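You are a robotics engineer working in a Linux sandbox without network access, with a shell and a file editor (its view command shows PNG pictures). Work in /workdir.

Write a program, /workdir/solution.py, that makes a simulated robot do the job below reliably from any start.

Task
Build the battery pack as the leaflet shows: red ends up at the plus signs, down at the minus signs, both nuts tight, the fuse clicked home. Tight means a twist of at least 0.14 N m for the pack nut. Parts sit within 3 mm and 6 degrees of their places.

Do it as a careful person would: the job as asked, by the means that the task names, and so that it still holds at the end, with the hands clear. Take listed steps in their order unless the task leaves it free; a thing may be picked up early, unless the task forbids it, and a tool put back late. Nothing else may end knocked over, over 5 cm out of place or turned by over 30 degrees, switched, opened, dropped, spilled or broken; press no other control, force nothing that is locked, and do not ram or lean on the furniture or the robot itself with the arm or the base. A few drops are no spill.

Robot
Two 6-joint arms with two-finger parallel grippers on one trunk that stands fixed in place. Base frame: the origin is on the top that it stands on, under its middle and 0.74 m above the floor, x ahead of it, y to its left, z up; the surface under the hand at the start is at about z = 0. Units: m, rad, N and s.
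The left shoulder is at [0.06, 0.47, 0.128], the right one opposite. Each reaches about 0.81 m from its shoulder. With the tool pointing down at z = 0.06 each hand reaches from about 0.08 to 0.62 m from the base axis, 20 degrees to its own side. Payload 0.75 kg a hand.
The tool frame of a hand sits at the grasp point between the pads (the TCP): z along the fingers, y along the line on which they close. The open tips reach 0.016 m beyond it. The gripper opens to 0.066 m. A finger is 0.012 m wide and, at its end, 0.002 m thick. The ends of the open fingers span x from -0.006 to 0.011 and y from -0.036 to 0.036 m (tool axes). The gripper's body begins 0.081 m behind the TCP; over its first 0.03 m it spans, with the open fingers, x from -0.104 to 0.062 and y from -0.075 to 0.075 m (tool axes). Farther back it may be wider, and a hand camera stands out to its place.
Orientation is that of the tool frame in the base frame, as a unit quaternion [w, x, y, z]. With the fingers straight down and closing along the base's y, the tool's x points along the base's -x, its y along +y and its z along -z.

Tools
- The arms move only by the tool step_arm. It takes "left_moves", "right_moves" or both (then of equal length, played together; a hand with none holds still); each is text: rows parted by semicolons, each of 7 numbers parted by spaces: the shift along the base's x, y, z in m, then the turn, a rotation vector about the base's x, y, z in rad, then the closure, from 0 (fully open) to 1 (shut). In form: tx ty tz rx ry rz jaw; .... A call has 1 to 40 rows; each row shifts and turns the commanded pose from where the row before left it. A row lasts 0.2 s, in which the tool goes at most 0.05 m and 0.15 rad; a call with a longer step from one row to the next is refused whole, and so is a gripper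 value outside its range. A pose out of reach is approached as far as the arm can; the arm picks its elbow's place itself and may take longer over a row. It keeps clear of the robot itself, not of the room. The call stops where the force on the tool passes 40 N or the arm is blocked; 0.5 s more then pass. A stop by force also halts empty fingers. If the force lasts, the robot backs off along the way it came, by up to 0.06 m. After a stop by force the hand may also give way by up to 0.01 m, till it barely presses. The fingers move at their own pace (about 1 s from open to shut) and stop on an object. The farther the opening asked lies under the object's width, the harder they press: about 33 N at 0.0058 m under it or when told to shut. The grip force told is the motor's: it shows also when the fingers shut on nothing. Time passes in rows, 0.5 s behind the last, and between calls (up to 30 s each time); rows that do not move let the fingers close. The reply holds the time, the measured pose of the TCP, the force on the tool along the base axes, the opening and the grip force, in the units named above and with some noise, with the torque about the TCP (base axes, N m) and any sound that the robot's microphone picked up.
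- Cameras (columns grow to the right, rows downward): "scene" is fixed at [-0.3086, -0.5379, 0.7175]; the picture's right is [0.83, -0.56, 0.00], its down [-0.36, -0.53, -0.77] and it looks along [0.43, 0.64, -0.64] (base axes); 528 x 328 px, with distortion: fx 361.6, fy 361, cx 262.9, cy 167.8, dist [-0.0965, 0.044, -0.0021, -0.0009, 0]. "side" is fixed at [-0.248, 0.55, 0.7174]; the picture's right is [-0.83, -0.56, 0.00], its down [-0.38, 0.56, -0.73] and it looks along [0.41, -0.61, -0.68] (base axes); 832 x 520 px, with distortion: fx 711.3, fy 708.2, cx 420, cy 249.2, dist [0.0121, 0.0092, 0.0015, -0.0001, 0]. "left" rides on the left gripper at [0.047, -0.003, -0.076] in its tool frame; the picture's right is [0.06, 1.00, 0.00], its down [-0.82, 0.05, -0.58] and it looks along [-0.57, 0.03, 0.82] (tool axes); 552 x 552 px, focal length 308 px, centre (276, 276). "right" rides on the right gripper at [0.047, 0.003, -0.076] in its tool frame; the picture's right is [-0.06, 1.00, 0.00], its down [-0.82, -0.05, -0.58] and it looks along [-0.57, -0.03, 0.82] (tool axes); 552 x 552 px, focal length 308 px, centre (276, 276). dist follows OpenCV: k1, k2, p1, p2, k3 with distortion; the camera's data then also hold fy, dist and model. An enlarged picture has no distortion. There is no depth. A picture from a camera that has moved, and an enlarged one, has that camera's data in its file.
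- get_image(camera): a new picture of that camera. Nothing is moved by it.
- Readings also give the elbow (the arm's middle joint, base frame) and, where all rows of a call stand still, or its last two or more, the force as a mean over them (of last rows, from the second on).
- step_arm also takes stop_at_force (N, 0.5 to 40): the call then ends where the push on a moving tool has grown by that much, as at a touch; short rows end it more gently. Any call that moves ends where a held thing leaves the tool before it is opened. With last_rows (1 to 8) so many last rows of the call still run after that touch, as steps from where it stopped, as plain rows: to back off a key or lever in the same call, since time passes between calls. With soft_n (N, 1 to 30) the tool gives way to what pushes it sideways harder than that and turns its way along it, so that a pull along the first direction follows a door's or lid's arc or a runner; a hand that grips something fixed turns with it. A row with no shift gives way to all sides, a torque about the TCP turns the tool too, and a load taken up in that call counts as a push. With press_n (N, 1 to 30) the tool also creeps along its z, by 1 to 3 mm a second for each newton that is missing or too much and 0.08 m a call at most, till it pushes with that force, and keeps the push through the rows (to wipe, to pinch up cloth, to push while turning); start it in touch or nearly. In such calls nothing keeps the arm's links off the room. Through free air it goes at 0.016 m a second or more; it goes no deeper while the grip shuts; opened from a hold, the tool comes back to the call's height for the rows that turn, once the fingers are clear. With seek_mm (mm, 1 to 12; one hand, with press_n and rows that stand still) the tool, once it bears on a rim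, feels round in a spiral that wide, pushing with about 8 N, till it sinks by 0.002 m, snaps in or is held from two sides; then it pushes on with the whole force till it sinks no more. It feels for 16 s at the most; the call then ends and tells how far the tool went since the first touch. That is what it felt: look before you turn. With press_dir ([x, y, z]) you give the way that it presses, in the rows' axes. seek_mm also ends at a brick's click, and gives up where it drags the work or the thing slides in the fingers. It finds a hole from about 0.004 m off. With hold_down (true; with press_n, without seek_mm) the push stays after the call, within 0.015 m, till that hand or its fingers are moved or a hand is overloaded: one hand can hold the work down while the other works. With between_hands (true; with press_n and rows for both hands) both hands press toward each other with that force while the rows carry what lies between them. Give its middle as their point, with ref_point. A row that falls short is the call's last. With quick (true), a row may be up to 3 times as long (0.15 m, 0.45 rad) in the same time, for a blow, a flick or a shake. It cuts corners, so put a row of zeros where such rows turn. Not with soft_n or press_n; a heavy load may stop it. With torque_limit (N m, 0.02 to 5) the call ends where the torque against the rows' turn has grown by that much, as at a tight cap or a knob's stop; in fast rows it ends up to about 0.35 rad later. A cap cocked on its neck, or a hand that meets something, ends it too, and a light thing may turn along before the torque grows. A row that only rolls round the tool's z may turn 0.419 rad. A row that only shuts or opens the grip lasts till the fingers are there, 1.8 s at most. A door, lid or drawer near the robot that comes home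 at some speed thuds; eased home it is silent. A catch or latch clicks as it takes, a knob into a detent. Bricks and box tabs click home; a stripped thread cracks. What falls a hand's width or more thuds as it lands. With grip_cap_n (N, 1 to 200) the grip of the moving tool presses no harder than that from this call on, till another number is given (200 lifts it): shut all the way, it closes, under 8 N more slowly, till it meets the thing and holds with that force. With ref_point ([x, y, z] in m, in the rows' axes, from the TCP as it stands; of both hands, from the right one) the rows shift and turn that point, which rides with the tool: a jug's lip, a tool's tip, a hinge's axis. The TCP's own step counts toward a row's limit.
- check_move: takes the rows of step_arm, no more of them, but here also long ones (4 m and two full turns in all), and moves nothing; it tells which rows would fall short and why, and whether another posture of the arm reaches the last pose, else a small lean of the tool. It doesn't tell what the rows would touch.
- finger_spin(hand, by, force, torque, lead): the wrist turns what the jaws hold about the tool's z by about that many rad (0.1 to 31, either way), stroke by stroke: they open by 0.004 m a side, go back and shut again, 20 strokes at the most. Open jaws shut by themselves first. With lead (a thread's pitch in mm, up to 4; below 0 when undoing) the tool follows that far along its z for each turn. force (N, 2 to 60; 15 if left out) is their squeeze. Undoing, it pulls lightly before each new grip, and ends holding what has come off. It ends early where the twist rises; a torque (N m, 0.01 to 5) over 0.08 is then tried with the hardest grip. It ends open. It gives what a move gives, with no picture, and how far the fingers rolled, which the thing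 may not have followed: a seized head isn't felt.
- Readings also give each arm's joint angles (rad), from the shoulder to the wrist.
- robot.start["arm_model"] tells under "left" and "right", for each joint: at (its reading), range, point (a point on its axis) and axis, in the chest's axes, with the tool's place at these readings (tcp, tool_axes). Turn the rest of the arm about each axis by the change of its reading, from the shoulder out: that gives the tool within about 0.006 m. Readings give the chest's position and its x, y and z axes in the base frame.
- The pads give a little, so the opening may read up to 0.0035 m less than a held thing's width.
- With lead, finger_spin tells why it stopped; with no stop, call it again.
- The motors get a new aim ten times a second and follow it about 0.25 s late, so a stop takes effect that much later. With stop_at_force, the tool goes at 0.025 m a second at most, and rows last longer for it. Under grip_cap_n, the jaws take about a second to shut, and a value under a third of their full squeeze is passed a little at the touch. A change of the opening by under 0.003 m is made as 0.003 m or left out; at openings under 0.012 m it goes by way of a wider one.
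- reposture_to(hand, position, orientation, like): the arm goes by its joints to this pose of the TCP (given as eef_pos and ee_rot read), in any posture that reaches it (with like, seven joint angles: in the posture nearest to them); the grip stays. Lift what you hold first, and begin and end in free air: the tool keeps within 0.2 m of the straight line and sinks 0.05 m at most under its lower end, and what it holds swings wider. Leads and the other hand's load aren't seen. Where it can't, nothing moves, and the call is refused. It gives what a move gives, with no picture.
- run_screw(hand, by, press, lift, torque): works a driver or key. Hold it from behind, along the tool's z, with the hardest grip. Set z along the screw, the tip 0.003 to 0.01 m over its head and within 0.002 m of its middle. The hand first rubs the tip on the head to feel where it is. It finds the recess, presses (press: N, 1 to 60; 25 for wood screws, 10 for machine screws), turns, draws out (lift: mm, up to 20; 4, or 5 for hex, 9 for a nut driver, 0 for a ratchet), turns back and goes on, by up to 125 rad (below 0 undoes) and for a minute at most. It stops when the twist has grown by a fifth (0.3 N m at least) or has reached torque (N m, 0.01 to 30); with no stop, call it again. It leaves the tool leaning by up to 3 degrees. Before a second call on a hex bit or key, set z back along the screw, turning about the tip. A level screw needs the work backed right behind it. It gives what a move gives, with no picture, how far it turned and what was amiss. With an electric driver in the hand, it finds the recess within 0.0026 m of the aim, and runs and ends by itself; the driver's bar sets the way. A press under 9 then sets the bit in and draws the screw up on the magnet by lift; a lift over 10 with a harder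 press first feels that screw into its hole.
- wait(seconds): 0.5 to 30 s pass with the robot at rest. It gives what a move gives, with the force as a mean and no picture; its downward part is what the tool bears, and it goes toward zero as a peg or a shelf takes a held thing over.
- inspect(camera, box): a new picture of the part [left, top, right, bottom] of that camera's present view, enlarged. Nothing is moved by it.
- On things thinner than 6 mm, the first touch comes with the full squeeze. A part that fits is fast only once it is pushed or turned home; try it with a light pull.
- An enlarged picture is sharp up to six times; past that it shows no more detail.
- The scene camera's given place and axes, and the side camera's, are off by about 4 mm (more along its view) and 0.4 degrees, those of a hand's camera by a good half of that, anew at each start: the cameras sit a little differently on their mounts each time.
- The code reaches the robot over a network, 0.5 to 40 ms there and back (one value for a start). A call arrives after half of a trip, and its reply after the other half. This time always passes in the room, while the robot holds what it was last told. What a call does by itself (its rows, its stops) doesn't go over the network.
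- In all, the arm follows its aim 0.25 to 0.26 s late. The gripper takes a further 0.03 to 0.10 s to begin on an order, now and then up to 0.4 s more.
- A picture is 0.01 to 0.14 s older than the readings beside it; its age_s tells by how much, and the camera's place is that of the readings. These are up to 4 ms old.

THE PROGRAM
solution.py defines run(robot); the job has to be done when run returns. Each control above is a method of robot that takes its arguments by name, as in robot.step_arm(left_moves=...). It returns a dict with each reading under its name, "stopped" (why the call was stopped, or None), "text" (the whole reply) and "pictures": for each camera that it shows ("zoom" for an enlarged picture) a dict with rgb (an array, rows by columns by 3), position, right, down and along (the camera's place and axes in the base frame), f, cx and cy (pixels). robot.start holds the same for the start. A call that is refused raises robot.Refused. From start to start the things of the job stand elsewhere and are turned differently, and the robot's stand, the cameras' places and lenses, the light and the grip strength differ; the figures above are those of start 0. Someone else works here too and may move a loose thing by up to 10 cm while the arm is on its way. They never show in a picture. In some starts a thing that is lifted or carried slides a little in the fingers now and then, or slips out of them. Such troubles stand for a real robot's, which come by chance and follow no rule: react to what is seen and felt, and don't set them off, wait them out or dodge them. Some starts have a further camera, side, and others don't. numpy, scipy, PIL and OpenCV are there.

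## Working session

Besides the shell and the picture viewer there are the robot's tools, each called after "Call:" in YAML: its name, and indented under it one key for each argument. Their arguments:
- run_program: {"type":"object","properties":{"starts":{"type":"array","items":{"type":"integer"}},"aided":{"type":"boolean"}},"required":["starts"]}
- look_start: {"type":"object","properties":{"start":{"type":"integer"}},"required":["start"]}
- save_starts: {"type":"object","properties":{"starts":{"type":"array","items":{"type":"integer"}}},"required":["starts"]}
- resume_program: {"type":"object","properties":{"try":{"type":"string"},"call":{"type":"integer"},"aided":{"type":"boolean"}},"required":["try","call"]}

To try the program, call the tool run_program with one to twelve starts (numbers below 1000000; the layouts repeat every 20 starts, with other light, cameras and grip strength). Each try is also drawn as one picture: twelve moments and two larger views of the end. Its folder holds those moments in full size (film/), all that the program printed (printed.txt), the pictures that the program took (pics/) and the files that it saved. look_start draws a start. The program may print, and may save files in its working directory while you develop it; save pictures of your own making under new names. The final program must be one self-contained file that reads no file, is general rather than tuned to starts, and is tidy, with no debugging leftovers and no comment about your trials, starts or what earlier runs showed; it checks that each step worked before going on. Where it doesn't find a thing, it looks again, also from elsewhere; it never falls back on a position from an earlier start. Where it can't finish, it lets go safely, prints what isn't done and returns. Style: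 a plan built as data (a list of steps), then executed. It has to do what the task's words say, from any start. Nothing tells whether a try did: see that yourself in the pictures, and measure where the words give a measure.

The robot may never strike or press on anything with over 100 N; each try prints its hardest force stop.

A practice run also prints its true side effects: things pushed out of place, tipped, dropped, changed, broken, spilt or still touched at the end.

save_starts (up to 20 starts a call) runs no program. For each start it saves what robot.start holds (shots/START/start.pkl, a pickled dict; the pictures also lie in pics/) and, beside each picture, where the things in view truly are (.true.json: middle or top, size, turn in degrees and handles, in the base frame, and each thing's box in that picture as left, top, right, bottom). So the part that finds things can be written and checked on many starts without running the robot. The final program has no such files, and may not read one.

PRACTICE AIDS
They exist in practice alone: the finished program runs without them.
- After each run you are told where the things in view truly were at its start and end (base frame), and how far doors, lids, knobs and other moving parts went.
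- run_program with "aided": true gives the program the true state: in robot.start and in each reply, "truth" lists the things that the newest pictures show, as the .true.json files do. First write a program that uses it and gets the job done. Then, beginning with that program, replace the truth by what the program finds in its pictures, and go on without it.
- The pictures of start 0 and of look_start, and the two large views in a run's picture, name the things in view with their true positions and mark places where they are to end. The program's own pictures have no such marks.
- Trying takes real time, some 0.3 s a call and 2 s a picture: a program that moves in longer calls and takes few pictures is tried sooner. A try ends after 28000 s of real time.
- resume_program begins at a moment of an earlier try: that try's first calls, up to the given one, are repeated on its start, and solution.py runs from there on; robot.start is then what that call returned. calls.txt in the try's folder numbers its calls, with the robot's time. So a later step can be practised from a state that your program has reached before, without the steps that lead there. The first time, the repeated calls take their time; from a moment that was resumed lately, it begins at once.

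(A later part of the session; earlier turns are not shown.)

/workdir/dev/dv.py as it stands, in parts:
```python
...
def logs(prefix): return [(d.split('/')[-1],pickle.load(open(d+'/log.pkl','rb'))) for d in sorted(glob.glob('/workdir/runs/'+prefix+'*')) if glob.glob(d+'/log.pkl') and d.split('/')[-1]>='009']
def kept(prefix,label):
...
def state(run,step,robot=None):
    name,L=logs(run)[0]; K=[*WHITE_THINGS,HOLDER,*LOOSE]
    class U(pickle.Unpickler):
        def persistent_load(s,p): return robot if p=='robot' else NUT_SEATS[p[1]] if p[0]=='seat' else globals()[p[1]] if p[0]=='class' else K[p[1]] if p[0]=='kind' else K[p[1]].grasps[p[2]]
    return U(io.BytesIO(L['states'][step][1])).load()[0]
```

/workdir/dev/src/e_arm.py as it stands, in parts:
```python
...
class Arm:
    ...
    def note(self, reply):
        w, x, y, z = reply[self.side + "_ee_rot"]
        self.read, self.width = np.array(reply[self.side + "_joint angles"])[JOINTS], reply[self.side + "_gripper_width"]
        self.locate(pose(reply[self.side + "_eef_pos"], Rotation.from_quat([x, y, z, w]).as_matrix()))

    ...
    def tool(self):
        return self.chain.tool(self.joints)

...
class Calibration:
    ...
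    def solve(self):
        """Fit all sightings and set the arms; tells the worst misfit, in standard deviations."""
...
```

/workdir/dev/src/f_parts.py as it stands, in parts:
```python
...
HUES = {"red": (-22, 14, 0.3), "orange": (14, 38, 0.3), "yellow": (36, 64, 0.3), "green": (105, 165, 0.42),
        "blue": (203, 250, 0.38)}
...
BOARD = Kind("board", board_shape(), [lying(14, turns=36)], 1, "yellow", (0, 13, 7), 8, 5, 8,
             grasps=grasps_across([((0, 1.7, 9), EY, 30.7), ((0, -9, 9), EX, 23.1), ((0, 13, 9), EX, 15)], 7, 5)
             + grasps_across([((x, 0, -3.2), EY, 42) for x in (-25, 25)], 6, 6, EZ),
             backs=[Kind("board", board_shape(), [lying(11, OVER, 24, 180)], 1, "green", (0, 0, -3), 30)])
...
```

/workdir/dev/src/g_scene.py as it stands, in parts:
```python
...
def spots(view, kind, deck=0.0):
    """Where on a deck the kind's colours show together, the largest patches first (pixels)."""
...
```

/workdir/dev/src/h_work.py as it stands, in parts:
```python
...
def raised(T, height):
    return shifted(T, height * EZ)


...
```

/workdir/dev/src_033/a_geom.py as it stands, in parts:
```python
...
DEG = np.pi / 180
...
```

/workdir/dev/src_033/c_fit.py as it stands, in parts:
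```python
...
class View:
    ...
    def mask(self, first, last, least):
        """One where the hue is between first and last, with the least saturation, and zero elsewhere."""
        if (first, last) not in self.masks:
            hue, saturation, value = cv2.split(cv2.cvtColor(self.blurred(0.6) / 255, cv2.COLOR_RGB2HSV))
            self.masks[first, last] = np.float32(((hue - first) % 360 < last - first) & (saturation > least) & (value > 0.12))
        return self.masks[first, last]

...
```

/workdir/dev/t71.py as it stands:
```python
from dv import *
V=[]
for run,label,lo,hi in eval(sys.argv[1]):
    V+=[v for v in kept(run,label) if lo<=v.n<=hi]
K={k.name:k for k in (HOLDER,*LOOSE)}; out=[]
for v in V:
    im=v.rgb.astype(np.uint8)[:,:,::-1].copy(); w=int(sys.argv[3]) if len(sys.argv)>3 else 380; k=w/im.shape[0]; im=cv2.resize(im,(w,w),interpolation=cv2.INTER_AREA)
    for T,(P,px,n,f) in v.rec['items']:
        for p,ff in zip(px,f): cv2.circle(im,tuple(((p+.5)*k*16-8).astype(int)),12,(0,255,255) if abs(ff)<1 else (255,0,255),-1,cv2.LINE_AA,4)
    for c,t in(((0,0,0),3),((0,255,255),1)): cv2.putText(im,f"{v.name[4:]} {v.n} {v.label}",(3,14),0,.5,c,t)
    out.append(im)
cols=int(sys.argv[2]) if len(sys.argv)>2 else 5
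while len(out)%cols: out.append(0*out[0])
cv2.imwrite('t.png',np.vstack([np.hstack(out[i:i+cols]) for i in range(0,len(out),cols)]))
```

```bash
cd /workdir/dev; T(){ grep -v "steer\| try\|>>" ../runs/$1/trace.txt | sed -n "/$2/,\$p" | cut -c1-${4:-230} | head -${3:-40}; echo; }; T 034_start14 "cell slipped" 44 200; cat src/d_body.py
```

```text
[189   421] TROUBLE the cell slipped out of the fingers
[201   437]   surveyed [(True, array([ 74.67, 297.92,  11.03]), array([-0.99,  0.05, -0.11])), (True, array([218.32, 351.09,  34.46]), array([-0.01, -0.02,  1.  ]))] [('holder', [201, 27, 47], 173.0, 
[204   472]   sight holder 0.881 377 moved [ 1.14  0.51  0.19  0.04 -0.06  0.2 ] [199.38  28.58   0.51]
[205   472]   sight cell 0.494 39 moved [-17.59  -2.4    6.75   0.57  -0.27  -0.  ] [206.99  35.07  49.33]
[205   472]   seated [-17.59  -2.4    6.75   0.57  -0.27  -0.  ]
[207   477]   examine cell None [ 74.67 297.92  11.03] [-0.99  0.05 -0.11] [('holder', [201, 27, 47], 173.0, 0), ('k cell', [218, 351, 33], -41.0, 0), ('k cell', [176, 18, 42], 75.0, 180), ('k cell', 
[207   477] TROUBLE the cell is not where it was
[219   492]   surveyed [(True, array([199.37,  37.89,  19.79]), array([0.03, 0.32, 0.95])), (True, array([218.42, 350.86,  34.76]), array([-0.  , -0.02,  1.  ]))] [('holder', [201, 27, 47], 173.0, 0),
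[222   528]   sight holder 0.889 368 moved [-0.97 -0.36  0.29 -0.08 -0.17 -0.13] [199.32  28.28   0.55]
[223   528]   sight cell 0.47 39 moved [-15.9   -2.4    6.1    0.94  -2.17   0.01] [208.6   34.83  48.72]
[225   531]   examine cell 0.495 [172.19  38.01  40.48] [ 0.01 -0.04  1.  ] [('holder', [201, 27, 47], 173.0, 0), ('k cell', [218, 351, 33], -41.0, 0), ('k cell', [176, 18, 42], 75.0, 180), ('k cell',
[225   531] pick cell left [218.42 350.86  34.76] yaw 120.008
[227   541]   sight cell 0.705 93 moved [-1.04  2.11 -3.02 -1.4   0.39  0.11] [217.38 352.97  31.73]
[231   547]   closed on cell left 0.017 [-0.06  0.53  0.05  0.06  0.12 -0.01]
[234   556]   in hand cell 0.989 92 off [-0.65  0.01  0.04  0.12 -0.18 -0.  ] 0.017
[235   556]   sight holder 0.862 194 moved [-0.25  0.67  0.12 -0.03  0.15  0.02] [199.06  28.94   0.67]
[237   558]   in hand cell 0.957 89 off [-0.05  0.    0.11  0.01  0.01  0.  ] 0.017
[238   558]   sight holder 0.843 280 moved [-0.15  0.11 -0.23  0.1  -0.   -0.02] [198.91  29.05   0.44]
[238   558]   views differ [-0.15  0.03 -0.22  0.1  -0.   -0.02]
[243   567]   over [-0.01  0.37  0.05  0.12 -0.22  0.12]
[245   569]   entered [-0.27  0.61 -0.99  0.43 -0.11  0.31]
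[246   571]   down 0.003 [-0.03 -0.48 -0.44  0.01  0.04 -0.19]
[247   571]   in hand cell 0.735 50 off [ 0.01  0.02 -0.35 -0.07 -0.4  -0.  ] 0.017
[247   571]   held at [ 0.06  0.88  3.77 -0.27 -0.27  0.21]
[251   576]   sight holder 0.833 269 moved [ 0.11  0.37  0.23 -0.07  0.04  0.2 ] [199.02  29.42   0.68]
[251   576]   sight cell 0.612 63 moved [ 0.12  0.76  0.37  0.13 -0.91  0.  ] [224.43  39.22  43.03]
[251   576]   seated [ 0.12  0.76  0.37  0.13 -0.91  0.  ]
[251   576] ==== step 8 put in a cell
[253   579]   examine cell None [172.19  38.01  40.48] [ 0.01 -0.04  1.  ] [('holder', [201, 28, 47], 174.0, 0), ('k cell', [226, 37, 42], -35.0, 0), ('k cell', [176, 18, 42], 75.0, 180), ('k cell', [
[253   579] TROUBLE the cell is not where it was
[265   599]   surveyed [(True, array([147.65, 226.43,  12.66]), array([ 0.01,  1.  , -0.03]))] [('holder', [201, 28, 47], 174.0, 0), ('k cell', [226, 37, 42], -35.0, 0), ('k cell', [176, 18, 42], 75.0
[268   634]   sight holder 0.739 294 moved [-1.82 -0.58 -0.91  0.04  0.74 -0.01] [199.03  28.77  -0.61]
[269   634]   sight cell 0.535 68 moved [-6.18 -2.97  9.88  1.68 -2.3  -0.02] [170.98  40.57  51.54]
[269   634]   seated [-6.18 -2.97  9.88  1.68 -2.3  -0.02]
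[271   638]   examine cell 0.619 [148.1  226.39  11.66] [-0.01  1.   -0.01] [('holder', [201, 28, 47], 174.0, 0), ('k cell', [226, 37, 42], -35.0, 0), ('k cell', [176, 18, 42], 75.0, 180), ('k cell', 
[271   638] pick cell left [148.1  226.39  11.66] yaw 90.674
[273   649]   sight cell 0.651 84 moved [ 0.58  2.33 -0.98  0.16  0.   -0.55] [148.69 228.72  10.68]
[277   660]   closed on cell left 0.02 [-0.71 -0.17  0.71 -0.07  0.04  0.31]
[279   662] TROUBLE the fingers missed the cell
[291   679]   surveyed [(True, array([146.66, 226.49,  10.6 ]), array([ 0.03,  1.  , -0.01]))] [('holder', [201, 28, 47], 174.0, 0), ('k cell', [226, 37, 42], -35.0, 0), ('k cell', [176, 18, 42], 75.0
[294   714]   sight holder 0.861 348 moved [-0.94 -0.31  0.34 -0.04 -0.11 -0.16] [199.2   28.83   0.43]
[295   714]   sight cell 0.545 67 moved [-5.85 -3.65  9.43  1.27 -1.68  0.01] [170.88  40.03  51.8 ]
[295   714]   seated [-5.85 -3.65  9.43  1.27 -1.68  0.01]
[297   718]   examine cell 0.639 [148.43 227.64   6.22] [0.01 1.   0.  ] [('holder', [201, 28, 47], 174.0, 0), ('k cell', [226, 37, 42], -35.0, 0), ('k cell', [176, 18, 42], 75.0, 180), ('k cell', [19

# ---------------------------------------------------------------- the robot's body

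JOINTS = [0, 1, 3, 4, 5, 6]
LOWEST = np.array([-3.0, -1.75, 0.1, -2.88, 0.33, -2.88])
HIGHEST = np.array([3.0, 1.16, 3.04, 2.88, 2.05, 2.88])
UPPER_ARM, FOREARM, HAND = np.array([0.05955, 0, 0.3]), 0.3, 0.1997
TRUNK_FOOT, TRUNK_WAY = np.array([0, 0, 0.11]), unit(np.array([-0.3, 0, 0.39]))
OPENING = 0.066
TIP = 0.016
PAD_MIDDLE = 0.0034
STAND_OFF = 0.04
MOUNTS = {"left": nudge([0.047, -0.003, -0.076, -0.49044, -0.46129, 1.45982]),
          "right": nudge([0.047, 0.003, -0.076, -0.46907, -0.49763, 1.57467])}


def about_y(angle):
    c, s = np.cos(angle), np.sin(angle)
    return np.array([[c, 0, s], [0, 1, 0], [-s, 0, c]])


def about_z(angle):
    c, s = np.cos(angle), np.sin(angle)
    return np.array([[c, -s, 0], [s, c, 0], [0, 0, 1]])


class Chain:
    """Kinematics of one arm: waist, shoulder, elbow, forearm roll, wrist pitch, wrist roll."""

    def __init__(self, side):
        self.sign = 1 if side == "left" else -1
        self.shoulder = np.array([0.06, 0.47 * self.sign, 0.128])

    def frames(self, q):
        """The tool's pose, and a point on each joint's axis with that axis."""
        upper = about_z(-self.sign * q[0]) @ about_y(q[1])
        fore = upper @ about_y(q[2])
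        hand = fore @ about_z(-self.sign * q[3]) @ about_y(q[4])
        elbow = self.shoulder + upper @ UPPER_ARM
        wrist = elbow + FOREARM * fore[:, 2]
        points = np.array([self.shoulder, self.shoulder, elbow, wrist, wrist, wrist])
        axes = np.array([-self.sign * EZ, upper[:, 1], upper[:, 1], -self.sign * fore[:, 2], hand[:, 1],
                         -self.sign * hand[:, 2]])
        return pose(wrist + HAND * hand[:, 2], hand @ about_z(-self.sign * q[5])), points, axes

    def tool(self, q):
        return self.frames(q)[0]

    def jacobian(self, q, point=(0, 0, 0)):
        T, points, axes = self.frames(q)
        return np.vstack([np.cross(axes, apply(T, point) - points).T, axes.T])

    def solve(self, T):
        """The joint angles for this pose, with the elbow up and the wrist bent forward, or None."""
        wrist = T[:3, 3] - HAND * T[:3, 2] - self.shoulder
        upper, bend = norm(UPPER_ARM), np.arctan2(UPPER_ARM[0], UPPER_ARM[2])
        cosine = (wrist @ wrist - upper ** 2 - FOREARM ** 2) / (2 * upper * FOREARM)
        if abs(cosine) > 0.96:
            return None
        heading, fold = np.arctan2(wrist[1], wrist[0]), np.arccos(cosine)
        lift = np.arctan2(norm(wrist[:2]), wrist[2]) - np.arctan2(FOREARM * np.sin(fold), upper + FOREARM * cosine)
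        rest = (about_z(heading) @ about_y(lift + fold)).T @ T[:3, :3]
        first, pitch = np.arctan2(rest[1, 2], rest[0, 2]), np.arccos(np.clip(rest[2, 2], -1, 1))
        last = yaw_of((about_z(first) @ about_y(pitch)).T @ rest)
        q = np.array([-self.sign * heading, lift - bend, fold + bend, -self.sign * first, pitch, -self.sign * last])
        return q if np.all((q > LOWEST) & (q < HIGHEST)) and (wrist[0] > 0.08 or self.clears_trunk(q)) else None

    def clears_trunk(self, q):
        """Tells if the forearm keeps its distance from the robot's own leaning trunk."""
        forearm = np.linspace(*self.frames(q)[1][2:4], 12)
        return np.linalg.norm(np.cross(forearm - TRUNK_FOOT, TRUNK_WAY), axis=1).min() > 0.115

    def gravity(self, q):
        """A rough measure of the weight's torque on each joint (N m)."""
        T, points, axes = self.frames(q)
        masses = ((0.7, (points[1] + points[2]) / 2, 2), (0.7, (points[2] + points[3]) / 2, 3),
                  (0.7, apply(T, (0, 0, -0.12)), 6))
        return sum(np.sum(np.cross(at - points, -9.81 * mass * EZ) * axes, axis=1) * (np.arange(6) < carriers)
                   for mass, at, carriers in masses)

    def strain(self, q):
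        """How awkward a posture is: it grows near the ends of the joints' ranges and of the arm's reach."""
        spare = np.minimum(q - LOWEST, HIGHEST - q)
        return float(np.sum(np.clip(1 - spare / 0.3, 0, 1) ** 2) + np.clip((1.2 - q[2]) / 0.5, 0, 2) ** 2)


def finger_corners(width):
    """The corners of the three lengths of each finger (mm, tool frame)."""
    levels = ((16, -2, 9, 0, 2.5), (-14, -13.5, 15, 2.7, 15.5), (-38, -19, 20, 5.5, 28), (-81, -25, 28, 7, 42))
    rings = [[(x, y, z) for x in (x0, x1) for y in (y0, y1)] for z, x0, x1, y0, y1 in levels]
    return [(np.array(a + b) + (0, width / MM / 2, 0)) * (1, side, 1)
            for side in (-1, 1) for a, b in zip(rings, rings[1:])]


PALM = [box((-40, 40), (-75, 75), (-120, -81)), box((-108, -40), (-24, 24), (-150, -81)),
        box((35, 65), (-15, 15), (-110, -68)), box((-40, 40), (-40, 40), (-230, -120))]


class Hand:
    """A hand at one opening: its shape, what its fingers hide, and its skin with the room that each point needs."""

    made = {}

    def __init__(self, width):
        fingers = [Solid(corners) for corners in finger_corners(width)]
        self.shape = Shape(*fingers, *PALM)
        self.cover = Shape(*(Solid(c + 1.2 * np.sign(c - c.mean(0))) for c in finger_corners(width)))
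        self.skin = np.vstack([piece.skin(gap * MM) for piece, gap in zip(self.shape.solids, (2.5, 5, 8) * 2 + (10,) * 4)])
        self.room = np.clip(0.08 * (0.006 - self.skin[:, 2]), 0, 0.008)

    @classmethod
    def at(cls, width):
        key = int(round(width / MM))
        if key not in cls.made:
            cls.made[key] = cls(key * MM)
        return cls.made[key]


def finger_edges(width):
    """The edges of the finger ends that a hand's camera sees against whatever lies behind."""
    rows = []
    for side in (-1, 1):
        near, far, back, outer, root = ((x * MM, side * (width / 2 + y * MM), z * MM) for x, y, z in (
            (8.4, 0, 16), (-1.5, 0, 16), (-12.7, 3.2, -14), (8.4, 2.06, 16), (14.4, 14.9, -14)))
        rows += [straight_edge(near, far, -EZ, DARK, 0.7 * MM), straight_edge(far, back, EX + side * EY, DARK, 1.5 * MM),
                 straight_edge(outer, root, -EX - EZ, DARK, 1.5 * MM)]
    return Shape(Mark(np.vstack(rows)))
```

```bash
cd /workdir/dev; T(){ grep -v "steer\| try\|>>" ../runs/$1/trace.txt | sed -n "/$2/,\$p" | cut -c1-${4:-230} | head -${3:-40}; echo; }; grep "closed on cell\|sight cell\|examine\|pick" ../runs/034_start14/trace.txt | tail -36 | cut -c1-150;  grep "surveyed" ../runs/034_start14/trace.txt | tail -1 | cut -c1-600; grep -v "steer\| try\|>>" ../runs/034_start6/trace.txt | awk -F'[][ ]+' '$2>=317' | cut -c1-200 | head -24; python t71.py "[('034_start14','sight cell|examine',271,273),('034_start14','sight cell|examine',297,301),('034_start6','ends|sight plate',330,350),('034_start8','ends',320,330)]" 4 400
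```

```text
[303   739]   closed on cell left 0.02 [-0.99  0.41  0.27  0.03 -0.1   0.15]
[321   794]   sight cell 0.548 34 moved [  3.91 -13.88   4.86   1.28   4.01   0.01] [181.26  29.56  47.04]
[323   798]   examine cell 0.612 [147.89 227.17   8.99] [ 0.01  1.   -0.01] [('holder', [201, 28, 47], 174.0, 0), ('k cell', [226, 37, 42], -35.0, 0),
[323   798] pick cell left [147.89 227.17   8.99] yaw 89.493
[325   810]   sight cell 0.713 97 moved [ 0.27  1.14  0.71 -0.82  0.01  0.07] [148.15 228.31   9.7 ]
[329   820]   closed on cell left 0.02 [-0.45  0.88  0.36 -0.03 -0.17  0.12]
[347   874]   sight cell 0.54 67 moved [-5.8  -3.56  9.56  1.1  -1.6   0.  ] [170.94  40.21  51.83]
[349   878]   examine cell 0.649 [146.81 226.63   9.08] [ 0.01  1.   -0.01] [('holder', [201, 28, 47], 174.0, 0), ('k cell', [226, 37, 42], -35.0, 0),
[349   878] pick cell left [146.81 226.63   9.08] yaw 89.483
[351   888]   sight cell 0.798 103 moved [ 0.51  1.51  1.51  0.09 -0.    0.07] [147.32 228.14  10.59]
[355   898]   closed on cell left 0.02 [-0.23 -0.3   0.55 -0.31 -0.01  0.2 ]
[373   953]   sight cell 0.58 51 moved [-4.5  -9.25  9.29  2.67 -1.24  0.01] [172.27  34.33  51.71]
[375   956]   examine cell 0.634 [146.08 226.72   8.83] [ 0.01  1.   -0.01] [('holder', [201, 28, 47], 174.0, 0), ('k cell', [226, 37, 42], -35.0, 0),
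[375   956] pick cell left [146.08 226.72   8.83] yaw 89.333
[377   965]   sight cell 0.722 96 moved [ 0.46  1.14 -0.22 -0.72  0.01  0.11] [146.54 227.86   8.61]
[381   975]   closed on cell left 0.02 [-0.87 -0.86 -0.79  0.24  0.24  0.13]
[399  1029]   sight cell 0.586 51 moved [-3.75 -8.98  9.22  2.17 -1.2   0.01] [173.28  34.36  51.65]
[401  1034]   examine cell 0.734 [146.   227.34   5.83] [ 0.02  1.   -0.  ] [('holder', [201, 28, 47], 174.0, 0), ('k cell', [226, 37, 42], -35.0, 0),
[401  1034] pick cell left [146.   227.34   5.83] yaw 89.092
[403  1039]   sight cell 0.722 96 moved [ 0.04  0.58  2.7  -1.27  0.02  0.37] [146.03 227.91   8.53]
[407  1049]   closed on cell left 0.02 [-0.58 -0.36 -0.88  0.25  0.27 -0.01]
[425  1104]   sight cell 0.545 67 moved [-5.66 -3.57  8.9   1.16 -1.6   0.  ] [170.98  39.99  51.14]
[427  1108]   examine cell 0.679 [145.52 227.34   7.6 ] [0.02 1.   0.01] [('holder', [201, 28, 47], 174.0, 0), ('k cell', [226, 37, 42], -35.0, 0), ('
[427  1108] pick cell left [145.52 227.34   7.6 ] yaw 89.131
[429  1119]   sight cell 0.767 102 moved [-0.12  0.62  0.99 -1.78  0.03  0.26] [145.41 227.96   8.59]
[433  1129]   closed on cell left 0.02 [-1.35  0.33 -0.66  0.62  0.3   0.15]
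[451  1184]   sight cell 0.492 31 moved [  3.95 -13.92   5.12   1.14   3.82   0.  ] [181.59  29.52  47.37]
[453  1190]   examine cell 0.621 [144.98 227.68   7.44] [0.02 1.   0.  ] [('holder', [201, 28, 47], 174.0, 0), ('k cell', [226, 37, 42], -35.0, 0), ('
[453  1190] pick cell left [144.98 227.68   7.44] yaw 89.033
[455  1201]   sight cell 0.726 98 moved [ 0.72  0.65  2.26 -1.    0.02  0.46] [145.7  228.33   9.7 ]
[459  1211]   closed on cell left 0.02 [-0.5  -0.25 -0.09  0.21 -0.02  0.22]
[477  1268]   sight cell 0.549 45 moved [15.41  1.86  8.2  -2.12  1.9   0.01] [192.69  46.29  50.64]
[479  1274]   examine cell 0.638 [144.69 227.29   6.71] [0.01 1.   0.01] [('holder', [201, 28, 47], 174.0, 0), ('k cell', [226, 37, 42], -35.0, 0), ('
[479  1274] pick cell left [144.69 227.29   6.71] yaw 89.226
[481  1283]   sight cell 0.752 100 moved [ 0.18  0.76  1.64 -1.52  0.02  0.2 ] [144.87 228.05   8.35]
[485  1293]   closed on cell left 0.02 [-0.8  -0.2  -1.04  0.18  0.24  0.23]
[473  1230]   surveyed [(True, array([143.06, 225.93,  10.65]), array([ 0.04,  1.  , -0.02]))] [('holder', [201, 28, 47], 174.0, 0), ('k cell', [226, 37, 42], -35.0, 0), ('k cell', [176, 18, 42], 75.0, 180), ('k cell', [199, 16, 42], -74.0, 0), ('k cell', [223, 13, 42], 33.0, 180), ('k cell', [145, 225, 9], -1.0, 90), ('k cell', [202, 39, 42], -99.0, 180), ('l tray', [234, 253, 9], -91.0, 0)]
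[317   691]   sight holder 0.729 223 moved [-0.16  1.03 -0.45  0.23 -0.09  0.21] [158.66  61.91  -0.29]
[322   699]   closed on holder left 0.052 [ 0.22 -0.46  0.61  0.11  0.11  0.36]
[329   711]   sight holder 0.821 253 moved [-0.19  0.29 -0.2   0.29 -0.27  0.52] [189.81  30.29  -0.2 ]
[331   713]   sight holder 0.891 327 moved [ 0.27 -0.02  0.05 -0.03 -0.1  -0.08] [190.08  30.27  -0.15]
[332   713]   sight plate 0.061 16 moved [  9.18  -3.56 -10.54   0.23  -0.2    5.1 ] [198.76  26.35  67.6 ]
[334   718]   examine plate 0.696 [151.48 160.78   7.48] [ 0.03  0.22 -0.98] [(' plate', [157, 158, 11], 173.0, 166)]
[334   718] pick plate left [151.48 160.78   7.48] yaw 173.532
[336   728]   sight plate 0.717 218 moved [ 0.28 -0.29 -0.71  0.76 -0.6  -0.05] [151.76 160.49   6.76]
[340   734]   closed on plate left 0.047 [ 0.15 -0.03 -1.02  0.1   0.07  0.  ]
[341   736] hand over [143.19   8.37 170.14] [-0.42 -0.91 -0.  ] [ 59.19  15.15 125.37 117.7   68.95  34.27] [  93.06    7.75  137.75 -147.1    60.01  -17.92]
[344   753]   ends 0.968 330 [-1.41 -1.54  0.17 -1.27 -0.4  -0.56]
[345   753]   sight plate 0.965 327 moved [ 0.02  0.19 -0.07  0.    0.01 -0.04] [132.78 -12.74 169.79]
[350   762]   closed on plate right 0.053 [-0.83  0.2  -1.26  0.03  0.11  0.34]
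[352   768] TROUBLE a move was stopped: stopped in row 4 (left hand): the force on the tool passed its limit at 58 N (the readings are from after the stop) (hand on the other arm); the commanded pose 
[354   775] TROUBLE a move was stopped: stopped in row 4 (left hand): the force on the tool passed its limit at 53 N (the readings are from after the stop) (hand on the other arm); the commanded pose 
[356   778] TROUBLE a move was stopped: stopped in row 5 (left hand): the force on the tool passed its limit at 43 N (the readings are from after the stop) (hand on the other arm); the commanded pose 
[358   780] TROUBLE a move was stopped: stopped in row 4 (left hand): the force on the tool passed its limit at 46 N (the readings are from after the stop) (hand on the other arm); the commanded pose 
[360   782] TROUBLE a move was stopped: stopped in row 4 (left hand): the force on the tool passed its limit at 46 N (the readings are from after the stop) (hand on the other arm); the commanded pose 
[362   784] TROUBLE a move was stopped: stopped in row 4 (left hand): the force on the tool passed its limit at 55 N (the readings are from after the stop) (hand on the other arm); the commanded pose 
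[364   786] TROUBLE a move was stopped: stopped in row 4 (left hand): the force on the tool passed its limit at 55 N (the readings are from after the stop) (hand on the other arm); the commanded pose 
[367   812] real 2184.278 cpu 248.49
```

View /workdir/dev/t.png

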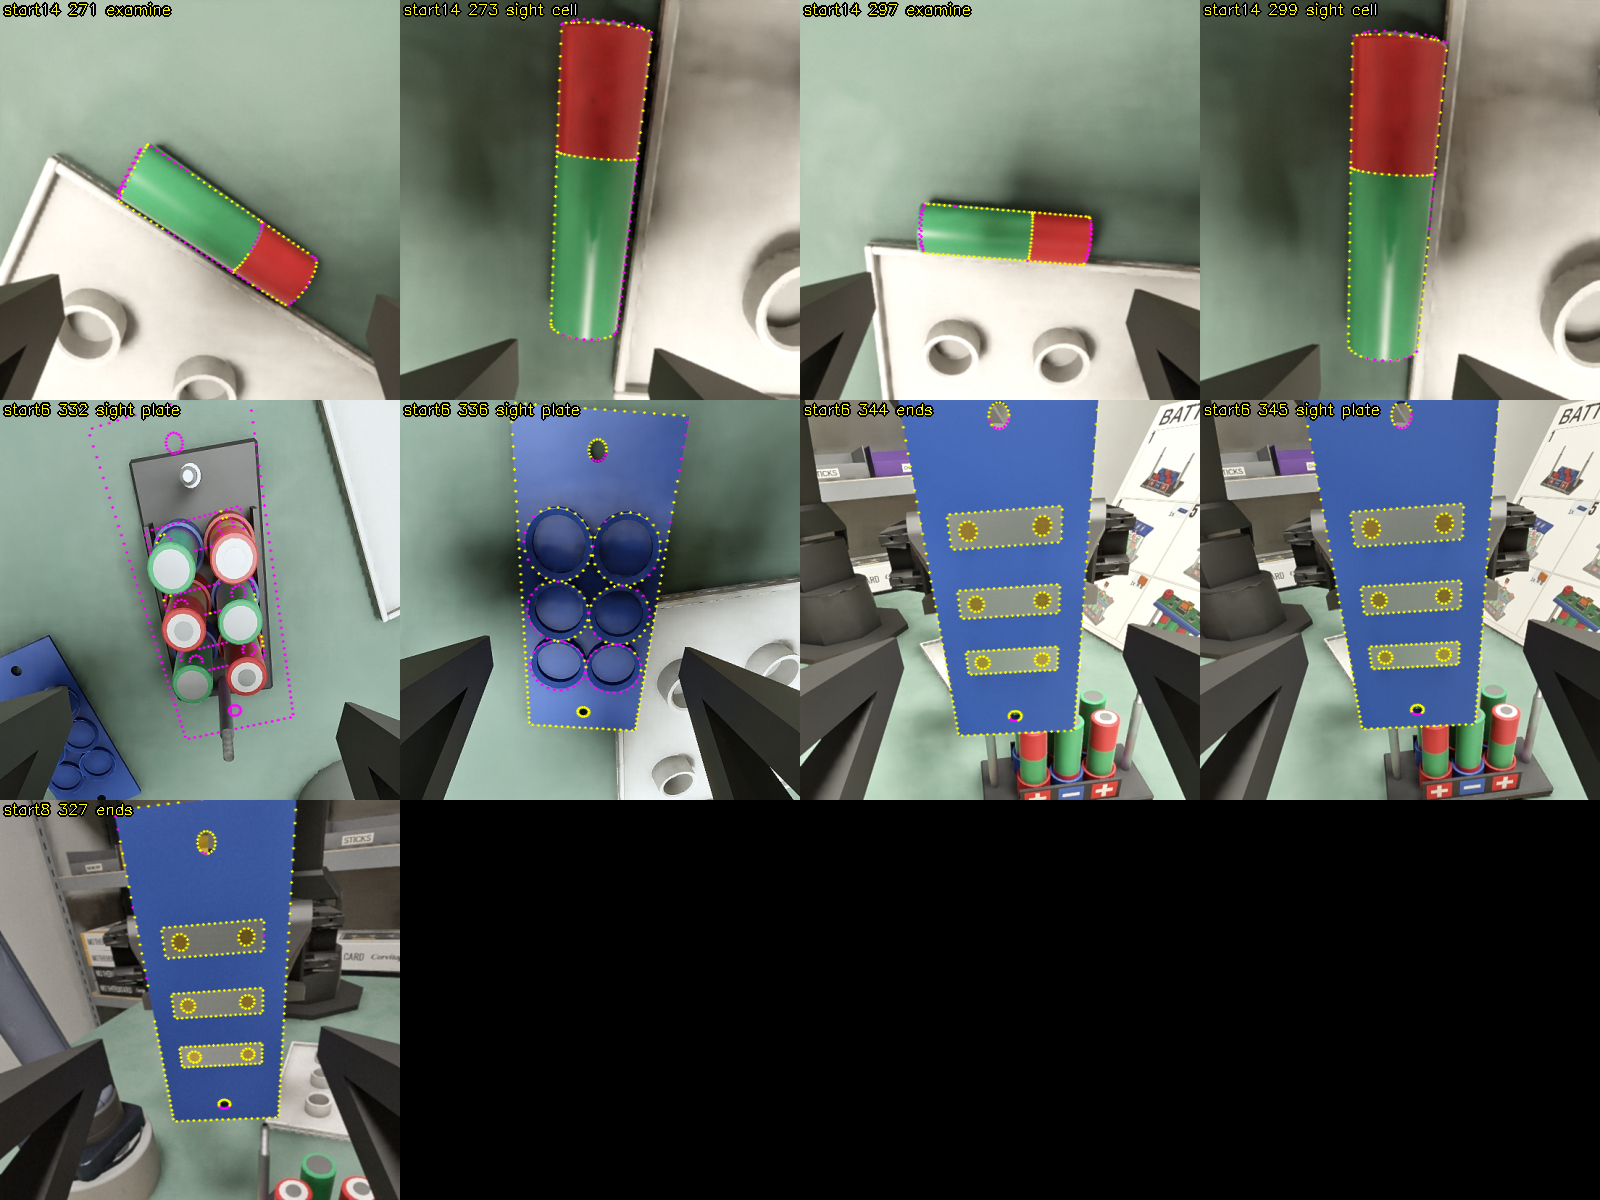

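```bash
cd /workdir/dev; python - <<'E'
from dv import *
L=logs('034_start8')[0][1]
for n in range(330,337):
    c=L['calls'][n-1]; r=c['reply']; print(n,c['name'],{k:(v[:330] if isinstance(v,str) else v) for k,v in c['args'].items()}); 
    for s in('left','right'): print('   ',s,np.array(r[s+'_eef_pos'])*1000,(np.array(r[s+'_joint angles'])/DEG).round(),r[s+'_gripper_width'],r[s+'_force'])
E
ls ../runs/034_start6/film | head -30
```

```text
330 step_arm {'right_moves': '-0.0004 0.0015 -0.0003 -0.0027 0.0022 0.0006 0.0000;-0.0016 0.0030 0.0002 0.0008 -0.0001 -0.0002 0.0000;-0.0015 0.0030 0.0002 0.0008 -0.0001 -0.0002 0.0000;-0.0008 0.0015 0.0002 0.0003 -0.0000 -0.0002 0.0000;-0.0003 0.0006 0.0000 0.0002 -0.0000 -0.0000 0.0000;0.0000 0.0000 0.0000 0.0000 0.0000 0.0000 0.0000'}
    left [ 87.6   3.5 156.9] [  98.   10.    0.  136. -148.   56.  -18.] 0.0467 [0.0, -0.2, 0.8]
    right [105.9 -17.4 152.6] [ 63.  16.   0. 129. 119.  70.  26.] 0.0659 [-2.1, -5.4, 1.5]
331 step_arm {'right_moves': '-0.0014 -0.0007 0.0055 0.0087 -0.0089 -0.0003 0.0000;-0.0005 0.0003 0.0001 -0.0003 0.0008 -0.0003 0.0000;0.0000 0.0000 0.0000 0.0000 0.0000 0.0000 0.0000'}
    left [ 87.6   3.6 156.7] [  98.   10.    0.  136. -148.   56.  -18.] 0.0467 [-1.0, 0.6, 1.0]
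    right [104.4 -17.2 152.3] [ 63.  16.   0. 129. 119.  70.  26.] 0.0659 [1.0, -1.3, -1.2]
332 step_arm {'right_moves': '0.0000 0.0000 0.0000 0.0000 0.0000 0.0000 1.0000'}
    left [ 87.2   3.4 156.6] [  98.   10.    0.  136. -148.   56.  -18.] 0.0467 [-0.6, 2.4, 2.0]
    right [104.9 -16.4 152.5] [ 63.  16.   0. 129. 120.  70.  26.] 0.053 [2.7, -2.5, 0.0]
333 step_arm {'left_moves': '0.0000 0.0000 0.0000 0.0000 0.0000 0.0000 0.1242'}
    left [ 86.1   3.6 156.4] [  98.   10.    0.  136. -147.   56.  -18.] 0.0491 [-0.4, 4.1, 1.6]
    right [104.  -16.  152.3] [ 64.  16.   0. 129. 120.  70.  26.] 0.0538 [2.4, -2.7, 0.1]
334 step_arm {'left_moves': '-0.0034 0.0083 0.0110 -0.0241 -0.0014 -0.0038 0.1242;-0.0048 0.0115 -0.0008 0.0007 0.0013 -0.0006 0.1242;-0.0048 0.0115 -0.0007 0.0006 0.0012 -0.0006 0.1242;-0.0024 0.0058 -0.0004 0.0003 0.0007 -0.0004 0.1242;-0.0009 0.0023 -0.0002 0.0001 0.0002 -0.0001 0.1242;0.0000 0.0000 0.0000 0.0000 0.0000 0.0000 0.1242'}
    left [ 81.6  11.9 162.1] [  99.    8.    0.  137. -147.   57.  -18.] 0.0488 [0.3, 6.3, 0.6]
    right [107.8  -9.6 157.1] [ 64.  16.   0. 129. 123.  69.  26.] 0.053 [1.6, 3.8, 0.2]
335 step_arm {'left_moves': '0.0000 0.0000 0.0000 0.0000 0.0000 0.0000 0.0788'}
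    left [ 81.8  10.8 161.9] [  99.    8.    0.  137. -147.   57.  -18.] 0.0608 [-0.9, 4.7, 0.8]
    right [101.8 -12.  154.3] [ 64.  16.   0. 129. 121.  69.  26.] 0.053 [-1.1, -2.1, -0.4]
336 step_arm {'left_moves': '-0.0021 0.0074 0.0053 -0.0120 -0.0019 -0.0001 0.0788;-0.0047 0.0116 -0.0009 0.0006 0.0012 -0.0007 0.0788;-0.0047 0.0115 -0.0009 0.0007 0.0012 -0.0006 0.0788;-0.0024 0.0058 -0.0004 0.0002 0.0007 -0.0004 0.0788;-0.0009 0.0023 -0.0002 0.0002 0.0002 -0.0001 0.0788;0.0000 0.0000 0.0000 0.0000 0.0000 0.0000 0.0788'}
    left [ 67.8  44.3 156.9] [ 103.    5.    0.  143. -143.   61.  -19.] 0.0608 [0.1, -6.2, -4.4]
    right [101.7 -11.8 154.6] [ 64.  16.   0. 129. 121.  69.  26.] 0.053 [-1.6, -1.4, 0.9]
00_0s.png
01_35s.png
02_65s.png
03_126s.png
04_158s.png
05_209s.png
06_268s.png
07_331s.png
08_419s.png
09_534s.png
10_661s.png
11_812s.png
```

View /workdir/runs/034_start6/film.png

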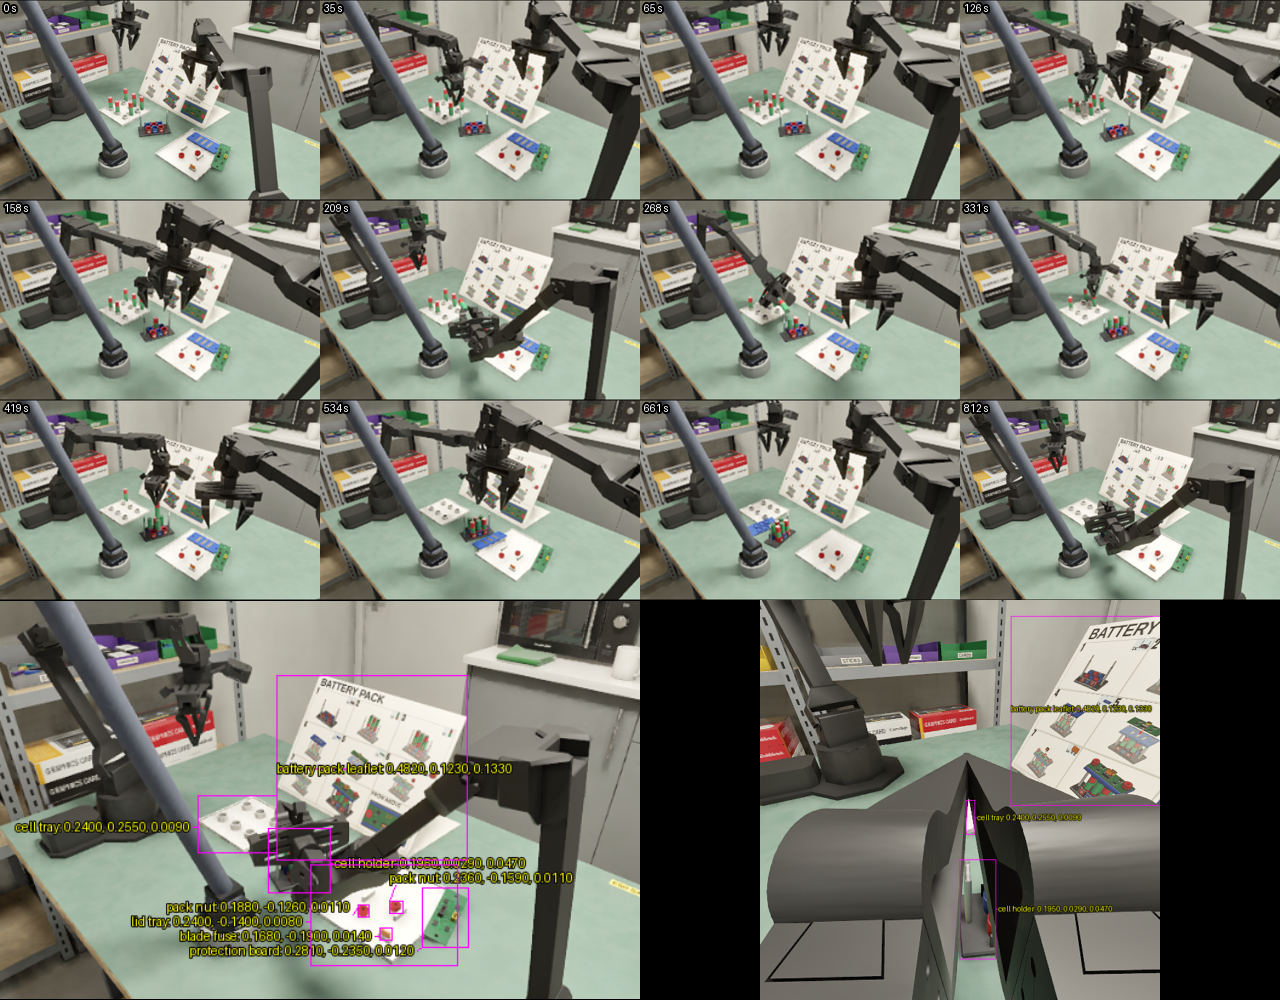

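```bash
cd /workdir/dev; python - <<'E'
from dv import *
L=logs('034_start0')[0][1]
for n in range(299,305):
    c=L['calls'][n-1]; r=c['reply']; print(n,c['name'],{k:(v[:100] if isinstance(v,str) else v) for k,v in c['args'].items()}); 
    for s in('left',): print('   ',s,np.array(r[s+'_eef_pos'])*1000,(np.array(r[s+'_joint angles'])/DEG).round(),r[s+'_gripper_width'],r[s+'_force'])
J=state('034_start0',9); a=J.left; a.note(L['calls'][302]['reply']); print(a.joints/DEG, a.offsets/DEG,a.tool[:3,3],a.tool[:3,2])
for h in (0,.005,.01,.02,.04,.06): 
    q=a.chain.solve(raised(a.tool,h)); print(h, q if q is None else q/DEG)
E
T(){ grep -v "steer\| try\|>>" ../runs/$1/trace.txt | sed -n "/$2/,\$p" | grep "FORCED\|surveyed\|examine\|TROUBLE\|pick\|hand over\|ends\|aside\|holder to\|====" | cut -c1-${4:-190} | head -${3:-40}; echo; }; T 034_start1 "step 9" 32; T 034_start15 "step 10" 9;  T 034_start10 "step 10" 36
```

```text
299 step_arm {'left_moves': '0.0002 -0.0001 0.0011 -0.0001 -0.0009 -0.0000 0.0000;-0.0002 0.0001 -0.0011 0.0000 0.0010 -0.0000 0.'}
    left [ 192.7 -100.3   26.3] [ 77.  57.   0.  37.  -0.  86. -21.] 0.0658 [4.1, -19.6, -1.3]
300 step_arm {'left_moves': '0.0000 0.0000 0.0000 0.0000 0.0000 0.0000 1.0000'}
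    left [192.4 -99.7  25.5] [ 77.  56.   0.  38.  -0.  85. -21.] 0.0528 [5.8, -19.0, 0.5]
301 step_arm {'left_moves': '0.0008 -0.0002 0.0135 -0.0081 -0.0066 -0.0003 1.0000;-0.0003 0.0009 0.0136 0.0000 -0.0000 0.0001 1.0'}
    left [192.4 -98.   49. ] [ 77.  56.   0.  34.  -0.  90. -21.] 0.0528 [-2.1, 10.0, -2.7]
302 step_arm {'right_moves': '0.0000 0.0000 0.0000 0.0000 0.0000 0.0000 0.0000'}
    left [192.6 -98.2  49.5] [ 77.  56.   0.  34.  -0.  90. -21.] 0.0528 [-2.2, 7.4, -1.6]
303 step_arm {'right_moves': '0.0000 0.0000 0.0000 0.0000 0.0000 0.0000 0.0000'}
    left [192.7 -98.3  49.7] [ 77.  56.   0.  34.  -0.  90. -21.] 0.0528 [-1.2, 6.6, -1.6]
304 step_arm {'right_moves': '0.0000 0.0000 0.0000 0.0000 0.0000 0.0000 0.0000'}
    left [192.8 -98.4  49.9] [ 77.  56.   0.  34.  -0.  90. -21.] 0.0528 [-1.8, 5.3, -1.7]
[ 76.72  55.94  33.64  -0.34  91.   -20.28] [-0.27 -0.03  0.16  0.04  0.91  0.99] [ 0.19 -0.09  0.05] [ 0.    0.01 -1.  ]
0 [ 76.72  55.94  33.64  -0.34  91.   -20.28]
0.005 [ 76.72  55.98  32.61  -0.34  91.99 -20.29]
0.01 [ 76.72  56.07  31.48  -0.34  93.03 -20.3 ]
0.02 [ 76.72  56.43  28.87  -0.35  95.28 -20.31]
0.04 None
0.06 None
[241   503] ==== step 9 put on the contact plate
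[241   503] pick board right [ 278.41 -205.4    12.74] yaw -163.352
[250   522] aside board [ 300.  -280.     3.2]
[252   527] FORCED SLIP board [ 299.61 -280.23    2.12] in holder [-155.26  283.34    1.45]
[255   531] TROUBLE the board slipped out of the fingers
[267   548]   surveyed [(True, array([ 292.7 , -137.1 ,   13.25]), array([0.02, 0.01, 1.  ]))] [(' plate', [300, -140, 9], -90.0, 0)]
[271   565] pick plate right [ 292.7  -137.1    13.25] yaw -90.495
[280   588] FORCED SLIP plate [235.99 -62.72  81.19] in holder [-52.12  82.54  80.36]
[283   592] TROUBLE the plate slipped out of the fingers
[295   608]   surveyed [(True, array([233.36, -62.55,  20.66]), array([0.05, 0.01, 1.  ]))] [(' plate', [240, -66, 15], -145.0, 2)]
[302   648]   examine plate 0.94 [234.89 -63.31  19.05] [0.04 0.01 1.  ] [(' plate', [240, -66, 15], -145.0, 2)]
[302   648] pick plate right [234.89 -63.31  19.05] yaw -144.639
[321   679] FORCED SLIP plate [203.81  45.91 118.84] in holder [  0.14 -17.98 118.36]
[324   683] TROUBLE the plate slipped out of the fingers
[336   700]   surveyed [(True, array([223.9 , 122.34,   4.86]), array([-0.,  0., -1.]))] [(' plate', [230, 119, 10], 112.0, 176)]
[342   730]   examine plate 0.762 [225.57 123.51   5.97] [ 0.02  0.06 -1.  ] [(' plate', [230, 119, 10], 112.0, 176)]
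[342   730] pick plate left [225.57 123.51   5.97] yaw 111.496
[350   751] TROUBLE the fingers missed the plate
[362   767]   surveyed [(True, array([224.54, 122.82,   4.88]), array([-0.,  0., -1.]))] [(' plate', [231, 119, 10], 111.0, 176)]
[368   810]   examine plate 0.739 [226.38 123.6    6.2 ] [ 0.02  0.06 -1.  ] [(' plate', [231, 119, 10], 111.0, 176)]
[368   810] pick plate left [226.38 123.6    6.2 ] yaw 110.978
[375   827] hand over [203.87  10.02 156.03] [-0. -1.  0.] [ 61.07  14.07 132.17 146.47  61.16 -27.  ] [ 62.55   9.41 135.08 147.46  58.98 -26.8 ]
[378   843]   ends 0.981 357 [-2.4   0.32  0.67  0.43  0.49 -0.55]
[412   893] ==== step 10 put on the board
[414   898]   examine board 0.626 [ 297.95 -281.12    2.04] [0.01 0.   1.  ] [(' board', [306, -282, 6], 17.0, 0)]
[414   898] pick board right [ 297.95 -281.12    2.04] yaw -163.532
[426   925] FORCED SLIP board [226.82  51.21 113.32] in holder [-22.94 -27.01 112.65]
[429   928] TROUBLE the board slipped out of the fingers
[440   946]   surveyed [(False, array([227.05,  50.58, 134.18]), array([-0.  ,  0.01,  1.  ]))] [(' board', [264, 136, 6], 136.0, 180)]
[452   992]   surveyed [(False, array([227.05,  50.58, 134.18]), array([-0.  ,  0.01,  1.  ]))] [(' board', [264, 136, 6], 136.0, 180)]
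[454  1026]   surveyed [(False, array([227.05,  50.58, 134.18]), array([-0.  ,  0.01,  1.  ]))] [(' board', [264, 136, 6], 136.0, 180)]
[456  1036]   surveyed [(False, array([227.05,  50.58, 134.18]), array([-0.  ,  0.01,  1.  ]))] [(' board', [264, 136, 6], 136.0, 180)]

[324   688] ==== step 10 put on the board
[324   688] pick board right [130.3 -99.5  11.8] yaw -140.387
[339   717] FORCED SLIP board [207.6   12.63 111.43] in holder [-25.8   30.5  111.47]
[342   720] TROUBLE the board slipped out of the fingers
[354   737]   surveyed [(True, array([194.89,  37.32,  10.53]), array([ 0.02, -0.05, -1.  ]))] [(' board', [193, 39, 6], 36.0, 180)]
[360   778]   examine board None [194.89  37.32  10.53] [ 0.02 -0.05 -1.  ] [(' board', [193, 39, 6], 36.0, 180)]
[360   778] TROUBLE the board is not where it was
[372   802]   surveyed [(True, array([194.93,  38.21,   8.54]), array([ 0., -0., -1.]))] [(' board', [193, 39, 6], 36.0, 180)]
[372   802] holder to [310.  -0.] 91.425 from [241.5   -9.14] 16.425

[343   754] ==== step 10 put on the board
[343   754] pick board right [ 318.32 -149.47   14.47] yaw -47.713
[361   793] FORCED SLIP board [245.94  31.22 111.46] in holder [  5.55  -5.71 112.45]
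[364   798] TROUBLE the board slipped out of the fingers
[376   817]   surveyed [(False, array([245.73,  31.54, 131.38]), array([-0., -0.,  1.]))] [(' board', [272, 104, 7], 160.0, 177)]
[387   856]   surveyed [(False, array([245.73,  31.54, 131.38]), array([-0., -0.,  1.]))] [(' board', [272, 104, 7], 160.0, 177)]
[389   887]   surveyed [(False, array([245.73,  31.54, 131.38]), array([-0., -0.,  1.]))] [(' board', [272, 104, 7], 160.0, 177)]
[391   891]   surveyed [(False, array([245.73,  31.54, 131.38]), array([-0., -0.,  1.]))] [(' board', [272, 104, 7], 160.0, 177)]
[393   896]   surveyed [(True, array([312.52,  92.19,  24.1 ]), array([-0.44, -0.41, -0.8 ]))] [(' board', [272, 104, 7], 160.0, 177)]
[395   913]   examine board None [312.52  92.19  24.1 ] [-0.44 -0.41 -0.8 ] [(' board', [272, 104, 7], 160.0, 177)]
[395   913] TROUBLE the board is not where it was
[409   938]   surveyed [(False, array([312.52,  92.19,  24.1 ]), array([-0.44, -0.41, -0.8 ]))] [(' board', [272, 104, 7], 160.0, 177)]
[420   977]   surveyed [(False, array([312.52,  92.19,  24.1 ]), array([-0.44, -0.41, -0.8 ]))] [(' board', [272, 104, 7], 160.0, 177)]
[422  1004]   surveyed [(False, array([312.52,  92.19,  24.1 ]), array([-0.44, -0.41, -0.8 ]))] [(' board', [272, 104, 7], 160.0, 177)]
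[424  1008]   surveyed [(False, array([312.52,  92.19,  24.1 ]), array([-0.44, -0.41, -0.8 ]))] [(' board', [272, 104, 7], 160.0, 177)]
[426  1014]   surveyed [(False, array([312.52,  92.19,  24.1 ]), array([-0.44, -0.41, -0.8 ]))] [(' board', [272, 104, 7], 160.0, 177)]
[428  1030]   surveyed [(False, array([312.52,  92.19,  24.1 ]), array([-0.44, -0.41, -0.8 ]))] [(' board', [272, 104, 7], 160.0, 177)]
[430  1043]   surveyed [(False, array([312.52,  92.19,  24.1 ]), array([-0.44, -0.41, -0.8 ]))] [(' board', [272, 104, 7], 160.0, 177)]
[433  1070]   surveyed [(True, array([269.66, 108.01,   9.46]), array([-0.08, -0.03, -1.  ]))] [(' board', [272, 104, 7], 160.0, 177)]
[435  1084]   examine board 0.83 [269.97 109.1    8.04] [-0.01  0.   -1.  ] [(' board', [272, 104, 7], 160.0, 177)]
[435  1084] TROUBLE no board can be picked up
[447  1109]   surveyed [(False, array([269.97, 109.1 ,   8.04]), array([-0.01,  0.  , -1.  ]))] [(' board', [272, 104, 7], 160.0, 177)]
[458  1148]   surveyed [(False, array([269.97, 109.1 ,   8.04]), array([-0.01,  0.  , -1.  ]))] [(' board', [272, 104, 7], 160.0, 177)]
[460  1176]   surveyed [(False, array([269.97, 109.1 ,   8.04]), array([-0.01,  0.  , -1.  ]))] [(' board', [272, 104, 7], 160.0, 177)]
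[462  1180]   surveyed [(False, array([269.97, 109.1 ,   8.04]), array([-0.01,  0.  , -1.  ]))] [(' board', [272, 104, 7], 160.0, 177)]
[464  1185]   surveyed [(False, array([269.97, 109.1 ,   8.04]), array([-0.01,  0.  , -1.  ]))] [(' board', [272, 104, 7], 160.0, 177)]
[466  1198]   surveyed [(False, array([269.97, 109.1 ,   8.04]), array([-0.01,  0.  , -1.  ]))] [(' board', [272, 104, 7], 160.0, 177)]
[468  1208]   surveyed [(False, array([269.97, 109.1 ,   8.04]), array([-0.01,  0.  , -1.  ]))] [(' board', [272, 104, 7], 160.0, 177)]
[471  1232]   surveyed [(True, array([269.82, 107.82,   9.85]), array([-0.08, -0.03, -1.  ]))] [(' board', [272, 104, 7], 160.0, 177)]
[473  1244]   examine board None [269.82 107.82   9.85] [-0.08 -0.03 -1.  ] [(' board', [272, 104, 7], 160.0, 177)]
[473  1244] TROUBLE the board is not where it was
[485  1265]   surveyed [(False, array([269.82, 107.82,   9.85]), array([-0.08, -0.03, -1.  ]))] [(' board', [272, 104, 7], 160.0, 177)]
[496  1306]   surveyed [(False, array([269.82, 107.82,   9.85]), array([-0.08, -0.03, -1.  ]))] [(' board', [272, 104, 7], 160.0, 177)]
[498  1329]   surveyed [(False, array([269.82, 107.82,   9.85]), array([-0.08, -0.03, -1.  ]))] [(' board', [272, 104, 7], 160.0, 177)]
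[500  1338]   surveyed [(False, array([269.82, 107.82,   9.85]), array([-0.08, -0.03, -1.  ]))] [(' board', [272, 104, 7], 160.0, 177)]
[502  1343]   surveyed [(True, array([302.83,  83.96,  10.03]), array([0.17, 0.21, 0.96]))] [(' board', [272, 104, 7], 160.0, 177)]
```

```bash
cd /workdir/dev; cat > t83.py <<'E'
from dv import *
import dv
dv.trace=lambda *a: None
B=BOARD.backs[0]; out=[]
for run,lab,lo,hi in eval(sys.argv[1]):
    for v in [v for v in kept(run,lab) if lo<=v.n<=hi and v.name==run]:
        m=v.mask(*HUES['green']); im=v.rgb.astype(np.uint8)[:,:,::-1].copy()
        cs,_=cv2.findContours(m.astype(np.uint8),cv2.RETR_LIST,cv2.CHAIN_APPROX_NONE); cv2.drawContours(im,cs,-1,(255,0,255),1)
        for p in spots(v,B)[:4]: cv2.circle(im,tuple(p.astype(int)),6,(0,0,255),2)
        im=cv2.resize(im,(400,400),interpolation=cv2.INTER_AREA); cv2.putText(im,f'{run[4:]} {v.n}',(3,14),0,.5,(0,255,255),1); out.append(im)
while len(out)%4: out.append(0*out[0])
cv2.imwrite('t.png',np.vstack([np.hstack(out[i:i+4]) for i in range(0,len(out),4)]))
E
python t83.py "[('034_start1','survey',440,440),('034_start10','survey',376,376),('034_start10','examine',395,473),('034_start15','examine',360,360),('034_start15','survey',354,354)]"
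```

```text
(no output)
```

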